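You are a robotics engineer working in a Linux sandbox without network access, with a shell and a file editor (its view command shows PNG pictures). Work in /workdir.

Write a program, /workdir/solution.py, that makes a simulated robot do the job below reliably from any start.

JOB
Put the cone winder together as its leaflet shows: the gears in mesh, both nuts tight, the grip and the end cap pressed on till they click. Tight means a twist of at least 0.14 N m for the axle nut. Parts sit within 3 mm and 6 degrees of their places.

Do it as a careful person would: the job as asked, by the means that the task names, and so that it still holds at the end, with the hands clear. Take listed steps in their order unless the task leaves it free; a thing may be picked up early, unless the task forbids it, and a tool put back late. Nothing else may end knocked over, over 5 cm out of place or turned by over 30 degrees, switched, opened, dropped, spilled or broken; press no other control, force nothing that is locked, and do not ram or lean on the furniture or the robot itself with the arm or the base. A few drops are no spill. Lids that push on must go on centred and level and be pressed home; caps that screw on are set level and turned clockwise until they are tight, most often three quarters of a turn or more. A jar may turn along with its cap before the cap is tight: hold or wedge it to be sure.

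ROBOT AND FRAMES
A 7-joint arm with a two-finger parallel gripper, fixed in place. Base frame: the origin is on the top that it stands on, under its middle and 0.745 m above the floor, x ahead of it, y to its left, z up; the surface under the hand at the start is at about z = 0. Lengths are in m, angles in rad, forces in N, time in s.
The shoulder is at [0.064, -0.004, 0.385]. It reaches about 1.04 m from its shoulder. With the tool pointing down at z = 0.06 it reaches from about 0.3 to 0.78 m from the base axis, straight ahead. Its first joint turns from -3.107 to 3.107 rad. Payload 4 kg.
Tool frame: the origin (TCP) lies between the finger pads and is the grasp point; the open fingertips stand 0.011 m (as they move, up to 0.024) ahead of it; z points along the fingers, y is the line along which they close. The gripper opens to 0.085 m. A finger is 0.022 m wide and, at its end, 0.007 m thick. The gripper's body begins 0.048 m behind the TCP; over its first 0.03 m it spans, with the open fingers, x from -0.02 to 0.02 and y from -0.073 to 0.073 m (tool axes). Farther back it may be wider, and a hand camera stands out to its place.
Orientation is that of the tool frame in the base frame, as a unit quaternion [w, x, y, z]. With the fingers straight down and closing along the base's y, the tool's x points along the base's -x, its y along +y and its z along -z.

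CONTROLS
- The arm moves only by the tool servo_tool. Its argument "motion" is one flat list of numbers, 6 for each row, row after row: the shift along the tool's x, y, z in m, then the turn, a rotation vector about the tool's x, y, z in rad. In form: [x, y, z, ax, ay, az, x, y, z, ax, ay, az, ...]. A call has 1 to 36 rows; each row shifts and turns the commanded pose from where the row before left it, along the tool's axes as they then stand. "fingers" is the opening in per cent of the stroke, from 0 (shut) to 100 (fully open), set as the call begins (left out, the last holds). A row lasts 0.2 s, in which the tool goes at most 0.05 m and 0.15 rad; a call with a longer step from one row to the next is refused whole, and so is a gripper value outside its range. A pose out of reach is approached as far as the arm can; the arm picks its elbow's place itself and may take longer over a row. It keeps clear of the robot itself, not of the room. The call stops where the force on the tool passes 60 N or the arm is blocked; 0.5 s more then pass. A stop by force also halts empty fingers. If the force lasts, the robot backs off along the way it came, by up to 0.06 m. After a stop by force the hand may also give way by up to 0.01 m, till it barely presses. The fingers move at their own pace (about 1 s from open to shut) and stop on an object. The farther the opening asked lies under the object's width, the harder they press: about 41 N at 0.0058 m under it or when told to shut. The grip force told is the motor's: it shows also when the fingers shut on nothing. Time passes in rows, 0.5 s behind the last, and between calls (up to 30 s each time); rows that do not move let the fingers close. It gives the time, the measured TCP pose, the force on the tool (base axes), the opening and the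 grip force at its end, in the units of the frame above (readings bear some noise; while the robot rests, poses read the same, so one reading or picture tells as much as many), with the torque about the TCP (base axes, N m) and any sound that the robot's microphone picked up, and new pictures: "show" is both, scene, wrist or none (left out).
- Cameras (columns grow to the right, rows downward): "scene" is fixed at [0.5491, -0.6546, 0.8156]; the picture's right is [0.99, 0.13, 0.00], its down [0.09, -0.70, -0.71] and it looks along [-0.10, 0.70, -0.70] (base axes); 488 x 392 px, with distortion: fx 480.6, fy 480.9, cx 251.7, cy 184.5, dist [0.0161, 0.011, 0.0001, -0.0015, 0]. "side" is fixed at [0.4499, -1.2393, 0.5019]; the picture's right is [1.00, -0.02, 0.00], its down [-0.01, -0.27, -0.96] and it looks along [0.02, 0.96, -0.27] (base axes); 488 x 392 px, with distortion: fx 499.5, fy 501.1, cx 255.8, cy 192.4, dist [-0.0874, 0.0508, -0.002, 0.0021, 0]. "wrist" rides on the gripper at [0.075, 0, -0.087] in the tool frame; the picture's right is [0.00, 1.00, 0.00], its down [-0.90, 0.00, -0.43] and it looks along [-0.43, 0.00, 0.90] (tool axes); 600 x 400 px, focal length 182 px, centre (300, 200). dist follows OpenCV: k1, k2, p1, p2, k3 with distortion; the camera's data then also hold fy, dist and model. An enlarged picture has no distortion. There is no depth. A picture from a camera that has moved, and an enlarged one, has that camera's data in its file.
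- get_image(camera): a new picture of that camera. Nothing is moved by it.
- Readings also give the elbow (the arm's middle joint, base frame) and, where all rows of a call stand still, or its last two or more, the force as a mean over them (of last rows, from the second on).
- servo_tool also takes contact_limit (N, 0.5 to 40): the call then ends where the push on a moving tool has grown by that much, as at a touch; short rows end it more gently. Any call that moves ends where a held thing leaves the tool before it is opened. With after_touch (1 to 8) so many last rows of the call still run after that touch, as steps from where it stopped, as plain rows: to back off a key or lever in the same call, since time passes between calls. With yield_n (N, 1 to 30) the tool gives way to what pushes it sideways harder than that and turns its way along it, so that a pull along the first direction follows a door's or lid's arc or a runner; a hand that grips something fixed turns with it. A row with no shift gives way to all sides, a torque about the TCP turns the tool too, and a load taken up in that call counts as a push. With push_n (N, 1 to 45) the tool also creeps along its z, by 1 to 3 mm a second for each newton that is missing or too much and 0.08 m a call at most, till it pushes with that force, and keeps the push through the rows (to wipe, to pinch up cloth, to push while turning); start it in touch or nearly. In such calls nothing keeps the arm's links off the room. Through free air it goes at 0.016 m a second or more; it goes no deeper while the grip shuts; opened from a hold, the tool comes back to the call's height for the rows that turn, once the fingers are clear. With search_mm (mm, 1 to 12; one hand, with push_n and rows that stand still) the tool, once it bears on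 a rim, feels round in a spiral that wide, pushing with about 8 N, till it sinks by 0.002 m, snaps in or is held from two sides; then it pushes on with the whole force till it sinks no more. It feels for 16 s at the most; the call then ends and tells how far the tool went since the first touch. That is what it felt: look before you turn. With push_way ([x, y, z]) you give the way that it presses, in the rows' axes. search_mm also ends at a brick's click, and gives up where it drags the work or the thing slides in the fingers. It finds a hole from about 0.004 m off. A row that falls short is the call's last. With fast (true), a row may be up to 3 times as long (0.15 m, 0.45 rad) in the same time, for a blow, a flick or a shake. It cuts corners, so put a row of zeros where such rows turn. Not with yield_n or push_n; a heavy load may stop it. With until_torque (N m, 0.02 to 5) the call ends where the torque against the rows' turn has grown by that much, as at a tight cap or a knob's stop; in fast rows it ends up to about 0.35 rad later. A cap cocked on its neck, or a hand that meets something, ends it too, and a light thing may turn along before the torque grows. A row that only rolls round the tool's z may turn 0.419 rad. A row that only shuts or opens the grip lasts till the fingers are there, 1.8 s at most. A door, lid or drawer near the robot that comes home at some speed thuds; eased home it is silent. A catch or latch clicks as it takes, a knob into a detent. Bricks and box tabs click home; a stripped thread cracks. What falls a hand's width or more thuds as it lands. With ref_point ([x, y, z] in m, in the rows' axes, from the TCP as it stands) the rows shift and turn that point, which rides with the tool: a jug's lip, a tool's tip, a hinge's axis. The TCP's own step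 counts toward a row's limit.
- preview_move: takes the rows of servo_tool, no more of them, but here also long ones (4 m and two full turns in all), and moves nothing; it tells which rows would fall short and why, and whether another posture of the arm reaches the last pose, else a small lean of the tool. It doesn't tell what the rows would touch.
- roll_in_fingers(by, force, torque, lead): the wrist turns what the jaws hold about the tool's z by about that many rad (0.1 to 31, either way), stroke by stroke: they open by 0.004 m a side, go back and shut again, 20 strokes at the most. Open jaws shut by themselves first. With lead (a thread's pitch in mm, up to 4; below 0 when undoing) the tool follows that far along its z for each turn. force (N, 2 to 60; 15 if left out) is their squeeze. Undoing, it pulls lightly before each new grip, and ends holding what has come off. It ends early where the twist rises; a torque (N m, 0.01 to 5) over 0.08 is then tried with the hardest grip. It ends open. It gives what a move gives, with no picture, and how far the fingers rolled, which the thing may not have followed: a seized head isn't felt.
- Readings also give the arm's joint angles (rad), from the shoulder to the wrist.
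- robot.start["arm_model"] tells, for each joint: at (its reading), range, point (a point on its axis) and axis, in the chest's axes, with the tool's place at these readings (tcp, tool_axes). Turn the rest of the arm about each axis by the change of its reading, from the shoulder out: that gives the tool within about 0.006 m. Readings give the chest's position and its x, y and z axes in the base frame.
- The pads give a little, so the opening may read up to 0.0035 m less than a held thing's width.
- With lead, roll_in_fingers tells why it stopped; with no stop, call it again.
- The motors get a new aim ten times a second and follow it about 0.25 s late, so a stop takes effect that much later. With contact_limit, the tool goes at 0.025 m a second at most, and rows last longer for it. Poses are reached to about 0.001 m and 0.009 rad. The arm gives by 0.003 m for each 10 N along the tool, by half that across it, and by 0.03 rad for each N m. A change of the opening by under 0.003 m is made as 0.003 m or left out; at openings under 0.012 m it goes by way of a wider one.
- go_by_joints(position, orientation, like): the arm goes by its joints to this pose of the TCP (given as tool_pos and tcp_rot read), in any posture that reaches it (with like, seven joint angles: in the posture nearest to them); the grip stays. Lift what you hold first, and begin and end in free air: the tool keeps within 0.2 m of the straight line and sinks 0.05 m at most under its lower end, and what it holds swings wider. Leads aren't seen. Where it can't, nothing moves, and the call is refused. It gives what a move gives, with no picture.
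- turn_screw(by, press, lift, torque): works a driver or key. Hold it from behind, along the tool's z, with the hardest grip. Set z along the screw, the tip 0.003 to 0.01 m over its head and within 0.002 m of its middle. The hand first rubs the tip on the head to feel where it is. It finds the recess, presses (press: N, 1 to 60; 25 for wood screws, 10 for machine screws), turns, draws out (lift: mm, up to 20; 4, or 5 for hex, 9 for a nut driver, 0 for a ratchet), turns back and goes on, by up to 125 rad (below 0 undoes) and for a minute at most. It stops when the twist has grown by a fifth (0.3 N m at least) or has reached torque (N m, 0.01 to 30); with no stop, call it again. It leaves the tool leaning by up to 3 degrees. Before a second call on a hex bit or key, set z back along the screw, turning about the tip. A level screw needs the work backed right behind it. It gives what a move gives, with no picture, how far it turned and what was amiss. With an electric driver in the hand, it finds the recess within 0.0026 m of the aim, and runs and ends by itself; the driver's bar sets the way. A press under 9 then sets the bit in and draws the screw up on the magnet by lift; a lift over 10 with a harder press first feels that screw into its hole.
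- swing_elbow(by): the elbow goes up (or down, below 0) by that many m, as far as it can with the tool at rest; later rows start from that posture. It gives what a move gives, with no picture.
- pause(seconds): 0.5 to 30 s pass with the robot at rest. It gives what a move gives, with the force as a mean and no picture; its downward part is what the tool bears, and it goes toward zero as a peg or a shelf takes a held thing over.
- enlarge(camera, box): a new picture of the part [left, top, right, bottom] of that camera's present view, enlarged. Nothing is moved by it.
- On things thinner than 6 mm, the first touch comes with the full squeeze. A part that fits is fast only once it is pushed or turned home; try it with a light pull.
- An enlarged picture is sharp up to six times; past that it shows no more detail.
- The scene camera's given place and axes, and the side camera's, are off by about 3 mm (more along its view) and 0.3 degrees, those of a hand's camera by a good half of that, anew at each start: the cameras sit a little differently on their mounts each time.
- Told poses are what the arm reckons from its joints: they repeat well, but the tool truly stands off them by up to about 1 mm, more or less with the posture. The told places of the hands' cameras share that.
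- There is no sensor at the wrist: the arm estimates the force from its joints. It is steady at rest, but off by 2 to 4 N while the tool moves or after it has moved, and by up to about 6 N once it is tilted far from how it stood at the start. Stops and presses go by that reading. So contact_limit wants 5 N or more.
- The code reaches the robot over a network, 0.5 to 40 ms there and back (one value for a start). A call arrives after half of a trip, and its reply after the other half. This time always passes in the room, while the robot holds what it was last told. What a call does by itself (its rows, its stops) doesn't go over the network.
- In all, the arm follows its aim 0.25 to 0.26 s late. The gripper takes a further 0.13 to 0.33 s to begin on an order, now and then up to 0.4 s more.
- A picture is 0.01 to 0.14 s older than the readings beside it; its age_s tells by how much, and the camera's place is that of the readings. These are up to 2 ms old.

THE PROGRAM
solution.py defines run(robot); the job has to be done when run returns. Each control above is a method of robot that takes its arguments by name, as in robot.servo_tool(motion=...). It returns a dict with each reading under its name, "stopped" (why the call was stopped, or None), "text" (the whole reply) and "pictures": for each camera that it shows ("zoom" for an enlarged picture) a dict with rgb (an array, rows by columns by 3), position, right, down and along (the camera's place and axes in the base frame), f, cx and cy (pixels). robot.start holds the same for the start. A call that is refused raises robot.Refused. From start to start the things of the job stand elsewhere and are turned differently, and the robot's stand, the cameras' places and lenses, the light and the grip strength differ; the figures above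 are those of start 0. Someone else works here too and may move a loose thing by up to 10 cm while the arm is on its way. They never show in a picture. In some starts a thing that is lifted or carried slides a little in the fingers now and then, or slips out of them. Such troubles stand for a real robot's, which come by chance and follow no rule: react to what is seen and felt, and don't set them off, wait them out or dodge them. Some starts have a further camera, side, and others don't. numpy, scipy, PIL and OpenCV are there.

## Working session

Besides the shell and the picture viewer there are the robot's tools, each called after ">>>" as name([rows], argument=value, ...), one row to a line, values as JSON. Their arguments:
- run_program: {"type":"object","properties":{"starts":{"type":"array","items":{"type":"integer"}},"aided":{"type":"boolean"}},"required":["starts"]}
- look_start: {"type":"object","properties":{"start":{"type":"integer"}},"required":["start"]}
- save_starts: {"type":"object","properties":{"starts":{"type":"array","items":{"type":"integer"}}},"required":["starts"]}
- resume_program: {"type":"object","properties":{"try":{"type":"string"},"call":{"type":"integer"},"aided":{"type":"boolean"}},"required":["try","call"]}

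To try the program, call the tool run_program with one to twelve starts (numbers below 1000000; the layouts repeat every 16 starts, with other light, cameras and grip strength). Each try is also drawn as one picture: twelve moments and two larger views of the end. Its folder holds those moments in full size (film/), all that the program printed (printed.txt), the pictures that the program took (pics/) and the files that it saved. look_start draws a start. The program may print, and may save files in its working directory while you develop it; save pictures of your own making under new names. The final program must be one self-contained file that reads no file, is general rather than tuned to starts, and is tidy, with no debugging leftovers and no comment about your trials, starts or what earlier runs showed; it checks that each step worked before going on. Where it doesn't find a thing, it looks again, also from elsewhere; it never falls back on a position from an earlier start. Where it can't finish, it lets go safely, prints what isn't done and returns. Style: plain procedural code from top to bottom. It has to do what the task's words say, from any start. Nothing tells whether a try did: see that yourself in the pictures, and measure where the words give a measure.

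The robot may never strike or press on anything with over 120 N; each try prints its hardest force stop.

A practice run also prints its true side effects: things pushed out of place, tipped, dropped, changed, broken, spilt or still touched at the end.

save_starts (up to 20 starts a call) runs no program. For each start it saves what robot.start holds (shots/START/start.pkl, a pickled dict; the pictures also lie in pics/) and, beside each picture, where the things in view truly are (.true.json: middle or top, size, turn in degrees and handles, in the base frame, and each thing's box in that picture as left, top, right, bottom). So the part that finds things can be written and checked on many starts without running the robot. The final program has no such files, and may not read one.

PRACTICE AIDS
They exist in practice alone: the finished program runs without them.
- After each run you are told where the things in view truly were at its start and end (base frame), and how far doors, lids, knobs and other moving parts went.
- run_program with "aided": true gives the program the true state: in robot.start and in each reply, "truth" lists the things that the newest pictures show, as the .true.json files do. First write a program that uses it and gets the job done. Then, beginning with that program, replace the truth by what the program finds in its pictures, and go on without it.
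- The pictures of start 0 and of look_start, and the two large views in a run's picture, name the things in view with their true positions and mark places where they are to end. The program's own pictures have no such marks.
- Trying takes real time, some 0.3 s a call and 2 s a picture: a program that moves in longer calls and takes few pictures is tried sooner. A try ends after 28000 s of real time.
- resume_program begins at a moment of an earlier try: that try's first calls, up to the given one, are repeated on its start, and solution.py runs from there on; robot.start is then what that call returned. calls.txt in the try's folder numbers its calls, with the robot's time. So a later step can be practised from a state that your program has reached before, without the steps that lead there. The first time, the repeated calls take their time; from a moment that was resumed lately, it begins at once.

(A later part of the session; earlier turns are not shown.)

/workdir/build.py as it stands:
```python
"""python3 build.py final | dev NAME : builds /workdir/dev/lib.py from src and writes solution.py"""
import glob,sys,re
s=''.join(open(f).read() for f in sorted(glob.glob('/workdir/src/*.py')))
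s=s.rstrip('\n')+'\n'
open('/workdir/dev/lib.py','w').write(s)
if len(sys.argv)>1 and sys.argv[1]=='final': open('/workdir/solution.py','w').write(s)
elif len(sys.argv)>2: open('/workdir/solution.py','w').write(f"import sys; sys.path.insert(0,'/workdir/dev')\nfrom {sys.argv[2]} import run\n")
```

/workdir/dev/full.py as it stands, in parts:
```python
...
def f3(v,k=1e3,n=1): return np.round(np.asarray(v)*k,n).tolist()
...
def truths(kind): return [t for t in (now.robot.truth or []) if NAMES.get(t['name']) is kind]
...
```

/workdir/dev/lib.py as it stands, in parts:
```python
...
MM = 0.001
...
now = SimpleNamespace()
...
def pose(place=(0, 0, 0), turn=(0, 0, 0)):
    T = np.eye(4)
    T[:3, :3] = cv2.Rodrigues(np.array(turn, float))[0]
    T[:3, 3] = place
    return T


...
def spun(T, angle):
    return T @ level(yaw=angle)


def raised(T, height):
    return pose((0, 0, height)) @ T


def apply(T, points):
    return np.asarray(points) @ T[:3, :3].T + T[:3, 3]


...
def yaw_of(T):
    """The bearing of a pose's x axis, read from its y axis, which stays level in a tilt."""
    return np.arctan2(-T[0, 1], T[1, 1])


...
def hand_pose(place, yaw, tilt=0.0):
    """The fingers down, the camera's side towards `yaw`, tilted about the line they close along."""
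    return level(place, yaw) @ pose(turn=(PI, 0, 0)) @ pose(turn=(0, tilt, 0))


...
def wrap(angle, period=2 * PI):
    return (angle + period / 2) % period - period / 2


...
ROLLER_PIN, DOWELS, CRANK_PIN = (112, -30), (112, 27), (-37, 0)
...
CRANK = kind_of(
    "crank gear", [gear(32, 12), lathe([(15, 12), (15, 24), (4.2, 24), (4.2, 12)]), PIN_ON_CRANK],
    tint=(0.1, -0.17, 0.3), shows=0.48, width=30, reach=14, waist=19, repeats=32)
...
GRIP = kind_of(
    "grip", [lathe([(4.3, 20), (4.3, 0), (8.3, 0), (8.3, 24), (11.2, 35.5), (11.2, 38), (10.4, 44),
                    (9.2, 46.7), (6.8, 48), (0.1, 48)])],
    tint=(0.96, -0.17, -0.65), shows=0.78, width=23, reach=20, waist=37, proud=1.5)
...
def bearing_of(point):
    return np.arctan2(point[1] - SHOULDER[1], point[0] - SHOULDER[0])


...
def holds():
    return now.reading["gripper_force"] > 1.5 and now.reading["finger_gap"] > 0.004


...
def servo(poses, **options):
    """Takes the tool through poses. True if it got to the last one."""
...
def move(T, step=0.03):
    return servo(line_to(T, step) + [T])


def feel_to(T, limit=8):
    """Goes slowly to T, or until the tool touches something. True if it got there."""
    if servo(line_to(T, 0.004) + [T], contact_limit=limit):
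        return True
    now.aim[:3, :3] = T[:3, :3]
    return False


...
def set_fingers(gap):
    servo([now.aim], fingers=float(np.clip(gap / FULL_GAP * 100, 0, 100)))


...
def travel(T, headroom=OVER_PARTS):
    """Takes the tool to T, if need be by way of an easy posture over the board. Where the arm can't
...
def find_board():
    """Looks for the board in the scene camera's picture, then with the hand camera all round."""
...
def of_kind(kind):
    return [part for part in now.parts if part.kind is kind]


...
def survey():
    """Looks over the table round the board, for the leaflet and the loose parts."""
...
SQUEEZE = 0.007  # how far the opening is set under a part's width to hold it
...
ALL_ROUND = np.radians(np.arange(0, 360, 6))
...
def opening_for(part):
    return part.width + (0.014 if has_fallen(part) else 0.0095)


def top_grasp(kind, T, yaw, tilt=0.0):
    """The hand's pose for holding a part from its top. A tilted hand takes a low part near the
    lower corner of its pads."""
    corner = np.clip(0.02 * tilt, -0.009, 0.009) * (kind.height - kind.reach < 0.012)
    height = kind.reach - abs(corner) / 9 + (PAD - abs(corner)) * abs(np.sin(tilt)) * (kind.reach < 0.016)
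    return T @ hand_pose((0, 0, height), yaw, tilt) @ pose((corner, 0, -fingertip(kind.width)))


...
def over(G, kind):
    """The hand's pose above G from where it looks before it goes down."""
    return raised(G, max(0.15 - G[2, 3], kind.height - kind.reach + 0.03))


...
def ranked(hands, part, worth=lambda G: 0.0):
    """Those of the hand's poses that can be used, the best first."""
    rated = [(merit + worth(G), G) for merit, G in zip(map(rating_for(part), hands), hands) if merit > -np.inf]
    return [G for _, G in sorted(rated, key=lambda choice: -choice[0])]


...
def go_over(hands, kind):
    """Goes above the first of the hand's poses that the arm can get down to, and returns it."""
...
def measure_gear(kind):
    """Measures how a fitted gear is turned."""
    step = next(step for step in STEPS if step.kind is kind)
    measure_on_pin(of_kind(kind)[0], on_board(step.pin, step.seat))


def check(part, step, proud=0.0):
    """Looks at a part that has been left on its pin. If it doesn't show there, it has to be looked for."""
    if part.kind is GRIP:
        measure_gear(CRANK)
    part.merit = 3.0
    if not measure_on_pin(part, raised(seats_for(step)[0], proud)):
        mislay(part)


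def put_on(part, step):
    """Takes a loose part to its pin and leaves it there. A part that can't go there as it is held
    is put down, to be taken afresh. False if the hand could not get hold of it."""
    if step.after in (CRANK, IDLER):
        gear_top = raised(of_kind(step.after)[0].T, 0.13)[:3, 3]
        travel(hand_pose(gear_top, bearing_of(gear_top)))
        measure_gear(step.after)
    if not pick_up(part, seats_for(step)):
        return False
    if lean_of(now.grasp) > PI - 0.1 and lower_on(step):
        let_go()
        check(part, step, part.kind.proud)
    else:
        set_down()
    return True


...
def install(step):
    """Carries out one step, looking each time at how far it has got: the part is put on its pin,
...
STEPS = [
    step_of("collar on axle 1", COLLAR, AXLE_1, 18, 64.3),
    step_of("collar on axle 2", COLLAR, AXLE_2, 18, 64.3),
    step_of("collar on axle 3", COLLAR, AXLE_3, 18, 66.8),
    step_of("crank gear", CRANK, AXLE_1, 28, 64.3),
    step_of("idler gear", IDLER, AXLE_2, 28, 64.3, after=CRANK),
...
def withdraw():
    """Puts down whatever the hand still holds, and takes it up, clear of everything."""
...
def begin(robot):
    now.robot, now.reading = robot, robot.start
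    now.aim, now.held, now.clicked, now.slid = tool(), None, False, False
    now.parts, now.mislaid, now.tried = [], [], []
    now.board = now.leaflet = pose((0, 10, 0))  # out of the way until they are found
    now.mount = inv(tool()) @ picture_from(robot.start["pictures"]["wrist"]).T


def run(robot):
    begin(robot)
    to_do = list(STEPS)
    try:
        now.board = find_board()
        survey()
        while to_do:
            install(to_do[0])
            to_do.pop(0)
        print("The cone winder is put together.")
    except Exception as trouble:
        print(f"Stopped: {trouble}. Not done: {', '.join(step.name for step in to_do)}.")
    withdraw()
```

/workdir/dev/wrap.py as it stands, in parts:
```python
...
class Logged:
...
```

```bash
cd /workdir; cp -r src /tmp/src_v042
python3 - <<'E'
import re
p='src/85_fit.py'; s=open(p).read()
s=s.replace('''def check(part, step, proud=0.0):''','''def look_at_gear(kind):
    above = raised(of_kind(kind)[0].T, 0.13)[:3, 3]
    travel(hand_pose(above, bearing_of(above)))
    measure_gear(kind)


def check(part, step, proud=0.0):''')
s=s.replace('''        gear_top = raised(of_kind(step.after)[0].T, 0.13)[:3, 3]
        travel(hand_pose(gear_top, bearing_of(gear_top)))
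        measure_gear(step.after)
''','''        look_at_gear(step.after)
''')
s=s.rstrip('\n')+'''


def turn_crank(angle):
    """Takes the crank by its grip and winds it gently through a small angle."""
    crank, grip = of_kind(CRANK)[0], of_kind(GRIP)[0]
    on_crank = pose(np.r_[CRANK_PIN, 12] * MM)
    grip.T = crank.T @ on_crank
    set_fingers(opening_for(grip))
    G = go_over(ranked([top_grasp(GRIP, grip.T, yaw) for yaw in ALL_ROUND], grip), GRIP)
    if G is None:
        return
    if move(raised(G, 0.04)) and feel_to(G):
        set_fingers(grip.width - SQUEEZE)
        way = [spun(crank.T, a) @ inv(crank.T) @ G for a in np.linspace(0, angle, 8)]
        if holds() and servo(way + way[-1:], contact_limit=12):
            crank.T = spun(crank.T, angle)
            grip.T = crank.T @ on_crank
        set_fingers(opening_for(grip))
    move(over(now.aim, GRIP))


def set_crank():
    """The gears may turn while parts are fitted. This brings the crank to where the leaflet shows it."""
    for _ in range(8):
        look_at_gear(CRANK)
        angle = yaw_of(inv(of_kind(CRANK)[0].T) @ now.board)
        if abs(angle) < 0.05:
            return
        turn_crank(np.clip(angle, -0.5, 0.5))
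    raise RuntimeError("the crank could not be turned to its place")
'''
open(p,'w').write(s)
p='src/90_run.py'; s=open(p).read()
s=s.replace('''            to_do.pop(0)
''','''            to_do.pop(0)
        set_crank()
''')
s=s.replace('''        print(f"Stopped: {trouble}. Not done: {', '.join(step.name for step in to_do)}.")''','''        print(f"Stopped: {trouble}. Not done:", *(f"{step.name}," for step in to_do), "setting the crank.")''')
open(p,'w').write(s)
# two blank lines before each section header
import glob
for f in sorted(glob.glob('src/*.py')):
    s=open(f).read().strip('\n')+'\n'
    if not f.endswith('10_geometry.py'): s='\n\n'+s
    open(f,'w').write(s)
E
cat > dev/crank.py <<'E'
from full import *
import full
full.QUIET=True
def tr():
    now.robot.get_image(camera='scene')
    c=truths(CRANK); g=truths(GRIP)
    return (round(float(np.degrees(wrap(np.radians(c[0]['yaw'])-yaw_of(now.board)))),1) if c else None, f3(apply(inv(now.board),g[0]['centre'])) if g else None)
def est(): return round(float(np.degrees(yaw_of(inv(now.board)@of_kind(CRANK)[0].T))),1)
def run(robot):
    robot=Logged(robot); t=time.time(); lib.begin(robot)
    try:
        now.board=lib.find_board(); lib.survey()
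        for step in STEPS: lib.install(step)
        print('end',tr()); n=robot.n; lib.set_crank(); print(' set',est(),tr(),robot.n-n)
        for deg in (8,-14,28):
            before=of_kind(CRANK)[0].T.copy(); lib.turn_crank(np.radians(deg)); of_kind(CRANK)[0].T=before
            of_kind(GRIP)[0].T=before@pose(np.r_[CRANK_PIN,12]*MM)
            print('turned',deg,tr(),end=' '); lib.look_at_gear(CRANK); print('seen',est(),end=' ')
            n=robot.n; lib.set_crank(); print('set',est(),tr(),robot.n-n)
    except Exception as e: print(str(e) if isinstance(e,RuntimeError) else traceback.format_exc()[-600:])
    lib.withdraw()
    print('calls',now.robot.n,'sim',now.reading['clock'],'real',round(time.time()-t))
E
python3 build.py dev crank; python3 -m pyflakes dev/lib.py 2>&1 | head; python3 -c "import ast;ast.parse(open('/workdir/dev/lib.py').read())"; cat solution.py
```

```text
python3.13: No module named pyflakes
import sys; sys.path.insert(0,'/workdir/dev')
from crank import run
```

>>> run_program(starts=[238,239,228,233], aided=true)

```text
start 238: the program ran to its end; ended at 1329 s after 681 calls; force stops 0; side effects: none; picture: runs/043_start238/film.png
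truly, at the start (base frame, m): white spacer collar middle [0.338, -0.111, 0.005], turned 80.0 degrees; white spacer collar middle [0.405, -0.113, 0.005], turned -66.0 degrees; white spacer collar middle [0.285, 0.019, 0.005], turned 23.0 degrees; large crank gear middle [0.354, 0.08, 0.018], turned -42.0 degrees; dark idler gear middle [0.253, -0.055, 0.012], turned -88.0 degrees; geared spindle middle [0.644, -0.062, 0.05], turned -124.0 degrees; empty green card cone middle [0.767, -0.181, 0.055], turned -50.0 degrees; yarn guide middle [0.532, -0.287, 0.053], turned 165.0 degrees; blue tension roller middle [0.687, -0.201, 0.012], turned 130.0 degrees; axle nut middle [0.504, -0.204, 0.007], turned -105.0 degrees; axle nut middle [0.37, -0.2, 0.007], turned -169.0 degrees; red crank grip middle [0.583, 0.029, 0.024], turned -55.0 degrees; black end cap middle [0.564, -0.241, 0.007], turned 75.0 degrees; cone winder leaflet middle [0.703, 0.089, 0.133], turned -44.0 degrees; shaft lever middle [0.415, 0.292, 0.006], turned -45.0 degrees
truly, at the end (base frame, m): white spacer collar middle [0.566, -0.113, 0.023], turned 94.0 degrees; white spacer collar middle [0.471, -0.019, 0.023], turned -57.0 degrees; white spacer collar middle [0.529, -0.076, 0.023], turned -38.0 degrees; large crank gear middle [0.472, -0.019, 0.046], turned -45.0 degrees; dark idler gear middle [0.529, -0.076, 0.04], turned -109.0 degrees; geared spindle middle [0.566, -0.113, 0.078], turned -86.0 degrees; empty green card cone middle [0.566, -0.113, 0.103], turned -48.0 degrees; yarn guide middle [0.632, -0.141, 0.071], turned -45.0 degrees; blue tension roller middle [0.592, -0.182, 0.03], turned 115.0 degrees; axle nut middle [0.472, -0.019, 0.059], turned -68.0 degrees; axle nut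 middle [0.529, -0.076, 0.059], turned -165.0 degrees; red crank grip middle [0.445, 0.007, 0.064], turned -11.0 degrees; black end cap middle [0.592, -0.182, 0.051], turned 37.0 degrees; cone winder leaflet middle [0.703, 0.089, 0.133], turned -44.0 degrees; shaft lever middle [0.415, 0.292, 0.006], turned -45.0 degrees; shaft lever middle [0.384, 0.323, 0.006], turned -45.0 degrees
end (-1.1, [-125.2, 1.0, 64.0])
 set -1.3 (-1.1, [-125.2, 1.0, 64.0]) 4
turned 8 (6.9, [-124.5, -3.9, 64.0]) seen 6.8 set -0.1 (-0.1, [-125.2, 1.0, 64.0]) 17
turned -14 (-14.1, [-123.8, 9.5, 64.0]) seen -14.0 set -0.5 (-0.1, [-125.9, 0.3, 64.0]) 17
turned 28 (26.9, [-121.0, -16.0, 64.0]) seen 26.8 set 0.2 (-0.1, [-125.2, -0.4, 64.0]) 17
calls 681 sim 1328.6 real 1176

start 239: the program ran to its end; ended at 1072 s after 543 calls; force stops 0; side effects: none; picture: runs/043_start239/film.png
truly, at the start (base frame, m): white spacer collar middle [0.43, 0.181, 0.005], turned 159.0 degrees; white spacer collar middle [0.362, 0.166, 0.005], turned -145.0 degrees; white spacer collar middle [0.327, 0.06, 0.005], turned -47.0 degrees; large crank gear middle [0.181, 0.245, 0.018], turned -2.0 degrees; dark idler gear middle [0.201, 0.382, 0.012], turned -76.0 degrees; geared spindle middle [0.602, 0.16, 0.05], turned 123.0 degrees; empty green card cone middle [0.655, 0.369, 0.055], turned -7.0 degrees; yarn guide middle [0.587, 0.422, 0.053], turned 149.0 degrees; blue tension roller middle [0.359, 0.234, 0.012], turned 85.0 degrees; axle nut middle [0.427, 0.088, 0.007], turned 59.0 degrees; axle nut middle [0.476, 0.172, 0.007], turned 133.0 degrees; red crank grip middle [0.374, 0.408, 0.024], turned -121.0 degrees; black end cap middle [0.648, 0.259, 0.007], turned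 -120.0 degrees; cone winder leaflet middle [0.435, 0.564, 0.133], turned 0.0 degrees
truly, at the end (base frame, m): white spacer collar middle [0.428, 0.32, 0.023], turned -170.0 degrees; white spacer collar middle [0.347, 0.32, 0.023], turned -92.0 degrees; white spacer collar middle [0.479, 0.32, 0.023], turned -9.0 degrees; large crank gear middle [0.347, 0.32, 0.046], turned 1.0 degrees; dark idler gear middle [0.428, 0.32, 0.04], turned -145.0 degrees; geared spindle middle [0.48, 0.32, 0.078], turned 166.0 degrees; empty green card cone middle [0.48, 0.321, 0.103], turned 11.0 degrees; yarn guide middle [0.547, 0.347, 0.071], turned 180.0 degrees; blue tension roller middle [0.547, 0.29, 0.03], turned 32.0 degrees; axle nut middle [0.347, 0.32, 0.059], turned 95.0 degrees; axle nut middle [0.428, 0.32, 0.059], turned 151.0 degrees; red crank grip middle [0.31, 0.32, 0.064], turned 169.0 degrees; black end cap middle [0.547, 0.29, 0.051], turned -108.0 degrees; cone winder leaflet middle [0.435, 0.564, 0.133], turned 0.0 degrees; shaft lever middle [0.087, 0.5, 0.006], turned 0.0 degrees; shaft lever middle [0.043, 0.5, 0.006], turned 0.0 degrees
end (1.0, [-125.0, 0.3, 64.0])
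 set 0.6 (1.0, [-125.0, 0.3, 64.0]) 4
turned 8 (9.0, [-124.0, -5.7, 64.0]) seen 8.6 set 0.2 (-0.0, [-125.0, 0.3, 64.0]) 17
turned -14 (-13.0, [-124.0, 8.3, 64.0]) seen -12.8 set -0.1 (-0.0, [-125.0, 0.3, 64.0]) 17
turned 28 (28.0, [-120.1, -16.7, 64.0]) seen 28.0 set 0.9 (1.0, [-125.0, 0.3, 64.0]) 17
calls 543 sim 1072.0 real 922

start 228: the program ran to its end; ended at 1312 s after 666 calls; force stops 0; side effects: none; picture: runs/043_start228/film.png
truly, at the start (base frame, m): white spacer collar middle [0.607, -0.017, 0.005], turned -114.0 degrees; white spacer collar middle [0.51, 0.098, 0.005], turned 131.0 degrees; white spacer collar middle [0.496, -0.335, 0.005], turned 117.0 degrees; large crank gear middle [0.339, -0.102, 0.018], turned 136.0 degrees; dark idler gear middle [0.366, 0.141, 0.012], turned 18.0 degrees; geared spindle middle [0.457, -0.208, 0.05], turned 23.0 degrees; empty green card cone middle [0.724, -0.178, 0.055], turned 22.0 degrees; yarn guide middle [0.893, -0.086, 0.053], turned 39.0 degrees; blue tension roller middle [0.428, -0.407, 0.012], turned -101.0 degrees; axle nut middle [0.444, 0.092, 0.007], turned 154.0 degrees; axle nut middle [0.466, -0.126, 0.007], turned 39.0 degrees; red crank grip middle [0.227, -0.184, 0.024], turned -114.0 degrees; black end cap middle [0.685, -0.253, 0.007], turned 12.0 degrees; cone winder leaflet middle [0.706, 0.091, 0.133], turned -45.0 degrees; shaft lever middle [0.415, 0.292, 0.006], turned -45.0 degrees; shaft lever middle [0.384, 0.323, 0.006], turned -45.0 degrees
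truly, at the end (base frame, m): white spacer collar middle [0.529, -0.076, 0.023], turned 8.0 degrees; white spacer collar middle [0.472, -0.019, 0.023], turned -77.0 degrees; white spacer collar middle [0.565, -0.113, 0.023], turned 159.0 degrees; large crank gear middle [0.472, -0.019, 0.046], turned -45.0 degrees; dark idler gear middle [0.528, -0.076, 0.04], turned -49.0 degrees; geared spindle middle [0.566, -0.112, 0.078], turned 42.0 degrees; empty green card cone middle [0.566, -0.112, 0.103], turned 30.0 degrees; yarn guide middle [0.632, -0.141, 0.071], turned 135.0 degrees; blue tension roller middle [0.592, -0.181, 0.03], turned -68.0 degrees; axle nut middle [0.529, -0.076, 0.059], turned -180.0 degrees; axle nut middle [0.472, -0.019, 0.059], turned -39.0 degrees; red crank grip middle [0.446, 0.008, 0.064], turned -84.0 degrees; black end cap middle [0.592, -0.181, 0.05], turned 45.0 degrees; cone winder leaflet middle [0.687, 0.116, 0.133], turned -46.0 degrees; shaft lever middle [0.415, 0.292, 0.006], turned -45.0 degrees; shaft lever middle [0.384, 0.323, 0.006], turned -45.0 degrees
end (-1.1, [-124.1, -0.5, 64.0])
 set -0.6 (-1.1, [-124.1, -0.5, 64.0]) 4
turned 8 (6.9, [-124.8, -5.5, 64.0]) seen 7.2 set 0.6 (0.9, [-124.8, -1.2, 64.0]) 17
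turned -14 (-13.1, [-124.0, 8.0, 64.0]) seen -12.8 set -0.2 (-0.1, [-124.1, -0.5, 64.0]) 17
turned 28 (27.9, [-121.3, -17.5, 64.0]) seen 27.5 set -0.2 (-0.1, [-124.8, 0.2, 64.0]) 17
calls 666 sim 1311.9 real 1154

start 233: the program ran to its end; ended at 1163 s after 601 calls; force stops 0; side effects: none; picture: runs/043_start233/film.png
truly, at the start (base frame, m): white spacer collar middle [0.482, 0.179, 0.005], turned 6.0 degrees; white spacer collar middle [0.173, 0.209, 0.005], turned -129.0 degrees; white spacer collar middle [0.315, 0.089, 0.005], turned -176.0 degrees; large crank gear middle [0.211, 0.299, 0.018], turned 4.0 degrees; dark idler gear middle [0.168, 0.465, 0.012], turned -152.0 degrees; geared spindle middle [0.564, 0.085, 0.05], turned -52.0 degrees; empty green card cone middle [0.431, 0.411, 0.055], turned -48.0 degrees; yarn guide middle [0.499, 0.405, 0.053], turned -154.0 degrees; blue tension roller middle [0.627, 0.25, 0.012], turned -151.0 degrees; axle nut middle [0.325, 0.214, 0.007], turned 90.0 degrees; axle nut middle [0.294, 0.147, 0.007], turned -150.0 degrees; red crank grip middle [0.471, 0.25, 0.024], turned -40.0 degrees; black end cap middle [0.34, 0.15, 0.007], turned -147.0 degrees
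truly, at the end (base frame, m): white spacer collar middle [0.428, 0.32, 0.023], turned -152.0 degrees; white spacer collar middle [0.347, 0.32, 0.023], turned -113.0 degrees; large crank gear middle [0.347, 0.32, 0.046], turned 1.0 degrees; dark idler gear middle [0.428, 0.32, 0.04], turned 135.0 degrees; geared spindle middle [0.48, 0.32, 0.078], turned -14.0 degrees; empty green card cone middle [0.48, 0.32, 0.103], turned -50.0 degrees; yarn guide middle [0.547, 0.347, 0.071], turned 180.0 degrees; blue tension roller middle [0.547, 0.29, 0.03], turned -138.0 degrees; axle nut middle [0.347, 0.32, 0.059], turned 84.0 degrees; axle nut middle [0.428, 0.32, 0.059], turned -138.0 degrees; red crank grip middle [0.31, 0.32, 0.064], turned 11.0 degrees; black end cap middle [0.547, 0.29, 0.05], turned -175.0 degrees; cone winder leaflet middle [0.454, 0.566, 0.133], turned -1.0 degrees; shaft lever middle [0.087, 0.5, 0.006], turned 0.0 degrees; shaft lever middle [0.043, 0.5, 0.006], turned 0.0 degrees; end rail middle [-0.023, 0.337, 0.02], turned 0.0 degrees
end (-0.0, [-124.6, 0.1, 64.0])
 set 0.1 (-0.0, [-124.6, 0.1, 64.0]) 4
turned 8 (8.0, [-123.6, -4.9, 64.0]) seen 7.8 set -0.2 (-0.0, [-124.6, 0.1, 64.0]) 17
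turned -14 (-14.0, [-123.6, 9.1, 64.0]) seen -13.8 set 0.3 (-0.0, [-124.6, 0.1, 64.0]) 17
turned 28 (29.0, [-119.6, -17.9, 64.0]) seen 28.4 set 0.6 (1.0, [-124.6, 0.1, 64.0]) 17
calls 601 sim 1162.7 real 1033
```

```bash
cd /workdir; python3 build.py final; wc -l solution.py; awk 'length>120' solution.py | wc -l; grep -n -B3 '^# -----' solution.py | grep -v '^[0-9]*-$' | grep -v '^--$'; echo ---; grep -n -i -E 'truth|debug|open\(|pickle|start [0-9]|trial|earlier run|TODO' solution.py; echo ---; grep -n 'print(' solution.py; python3 - <<'E'
import ast,re
src=open('/workdir/solution.py').read(); t=ast.parse(src)
defs=[n.name for n in t.body if isinstance(n,(ast.FunctionDef,ast.ClassDef))]
for n in t.body:
    if isinstance(n,ast.Assign):
        for tg in n.targets:
            defs+= [x.id for x in ast.walk(tg) if isinstance(x,ast.Name)]
print('unused:',[d for d in defs if len(re.findall(r'\b'+d+r'\b',src))<2])
print('triple blanks', src.count('\n\n\n\n'))
E
tail -75 solution.py
```

```text
1815 solution.py
0
24-now = SimpleNamespace()
27:# ---------------------------------------------------------------- poses
79-    return (angle + period / 2) % period - period / 2
82:# ---------------------------------------------------------------- shapes (drawn in mm)
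149-    return points[np.unique(np.round(points / spacing), axis=0, return_index=True)[1]]
152:# ---------------------------------------------------------------- the kit
242-    return apply(part.T, part.kind.model.points)[:, 2].min()
245:# ---------------------------------------------------------------- matching models to pictures
371-    return moved, score, mount
374:# ---------------------------------------------------------------- the arm
615-    return False
618:# ---------------------------------------------------------------- the cameras
674-    return travel(hand_pose(place, bearing + turn, tilt), OVER_LEAFLETS)
677:# ---------------------------------------------------------------- finding the board
759-    raise RuntimeError("the base board was not found")
762:# ---------------------------------------------------------------- finding the parts
1003-    now.tabletop = Delaunay(np.concatenate(things)[::7, :2]).find_simplex(now.ground[..., :2]) >= 0
1006:# ---------------------------------------------------------------- searching for moved and fallen parts
1193-    return max(loose_parts(kind), key=lambda part: part.merit)
1196:# ---------------------------------------------------------------- picking up and setting down
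1523-        slide_leaflet(np.sign(x))
1526:# ---------------------------------------------------------------- fitting parts to their pins
1754-    raise RuntimeError("the crank could not be turned to its place")
1757:# ---------------------------------------------------------------- the job
---
292:    """How steeply the picture changes at uv (edge points by trials), across and along the edge."""
---
1812:        print("The cone winder is put together.")
1814:        print(f"Stopped: {trouble}. Not done:", *(f"{step.name}," for step in to_do), "setting the crank.")
unused: ['run']
triple blanks 0
            grip.T = crank.T @ on_crank
        set_fingers(opening_for(grip))
    move(over(now.aim, GRIP))


def set_crank():
    """The gears may turn while parts are fitted. This brings the crank to where the leaflet shows it."""
    for _ in range(8):
        look_at_gear(CRANK)
        angle = yaw_of(inv(of_kind(CRANK)[0].T) @ now.board)
        if abs(angle) < 0.05:
            return
        turn_crank(np.clip(angle, -0.5, 0.5))
    raise RuntimeError("the crank could not be turned to its place")


# ---------------------------------------------------------------- the job

def step_of(name, kind, pin, seat, top, after=None):
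    """A step of the leaflet: a part goes over a pin whose `top` is so many mm high, down to its `seat`.
    Its place depends on the part that it comes `after`."""
    return SimpleNamespace(name=name, kind=kind, pin=pin, seat=seat, top=top, after=after)


STEPS = [
    step_of("collar on axle 1", COLLAR, AXLE_1, 18, 64.3),
    step_of("collar on axle 2", COLLAR, AXLE_2, 18, 64.3),
    step_of("collar on axle 3", COLLAR, AXLE_3, 18, 66.8),
    step_of("crank gear", CRANK, AXLE_1, 28, 64.3),
    step_of("idler gear", IDLER, AXLE_2, 28, 64.3, after=CRANK),
    step_of("nut on axle 1", NUT, AXLE_1, 52.5, 64.3),
    step_of("nut on axle 2", NUT, AXLE_2, 52.5, 64.3),
    step_of("grip", GRIP, CRANK_PIN, 40, 64, after=CRANK),
    step_of("spindle", SPINDLE, AXLE_3, 28, 66.8, after=IDLER),
    step_of("roller", ROLLER, ROLLER_PIN, 18, 51.7),
    step_of("end cap", CAP, ROLLER_PIN, 43.7, 51.7),
    step_of("yarn guide", GUIDE, DOWELS, 18, 30.5),
    step_of("cone", CONE, AXLE_3, 47.7, 127.2, after=SPINDLE),
]


def withdraw():
    """Puts down whatever the hand still holds, and takes it up, clear of everything."""
    try:
        if now.held:
            set_down()
    except (Slipped, RuntimeError, now.robot.Refused):
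        if now.held:
            feel_to(raised(now.aim, -lowest(now.held)), 6)
            let_go()
    move(raised(now.aim, max(0.0, 0.25 - now.aim[2, 3])))


def begin(robot):
    now.robot, now.reading = robot, robot.start
    now.aim, now.held, now.clicked, now.slid = tool(), None, False, False
    now.parts, now.mislaid, now.tried = [], [], []
    now.board = now.leaflet = pose((0, 10, 0))  # out of the way until they are found
    now.mount = inv(tool()) @ picture_from(robot.start["pictures"]["wrist"]).T


def run(robot):
    begin(robot)
    to_do = list(STEPS)
    try:
        now.board = find_board()
        survey()
        while to_do:
            install(to_do[0])
            to_do.pop(0)
        set_crank()
        print("The cone winder is put together.")
    except Exception as trouble:
        print(f"Stopped: {trouble}. Not done:", *(f"{step.name}," for step in to_do), "setting the crank.")
    withdraw()
```

```bash
cd /workdir; sed -i 's/(edge points by trials)/(edge points by shifts)/' src/30_match.py; python3 build.py final; cp solution.py /tmp/solution_v044.py; python3 -c "import solution; print(solution.run)"; rm -rf __pycache__
```

```text
<function run at 0x7ff8d40bb060>
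```

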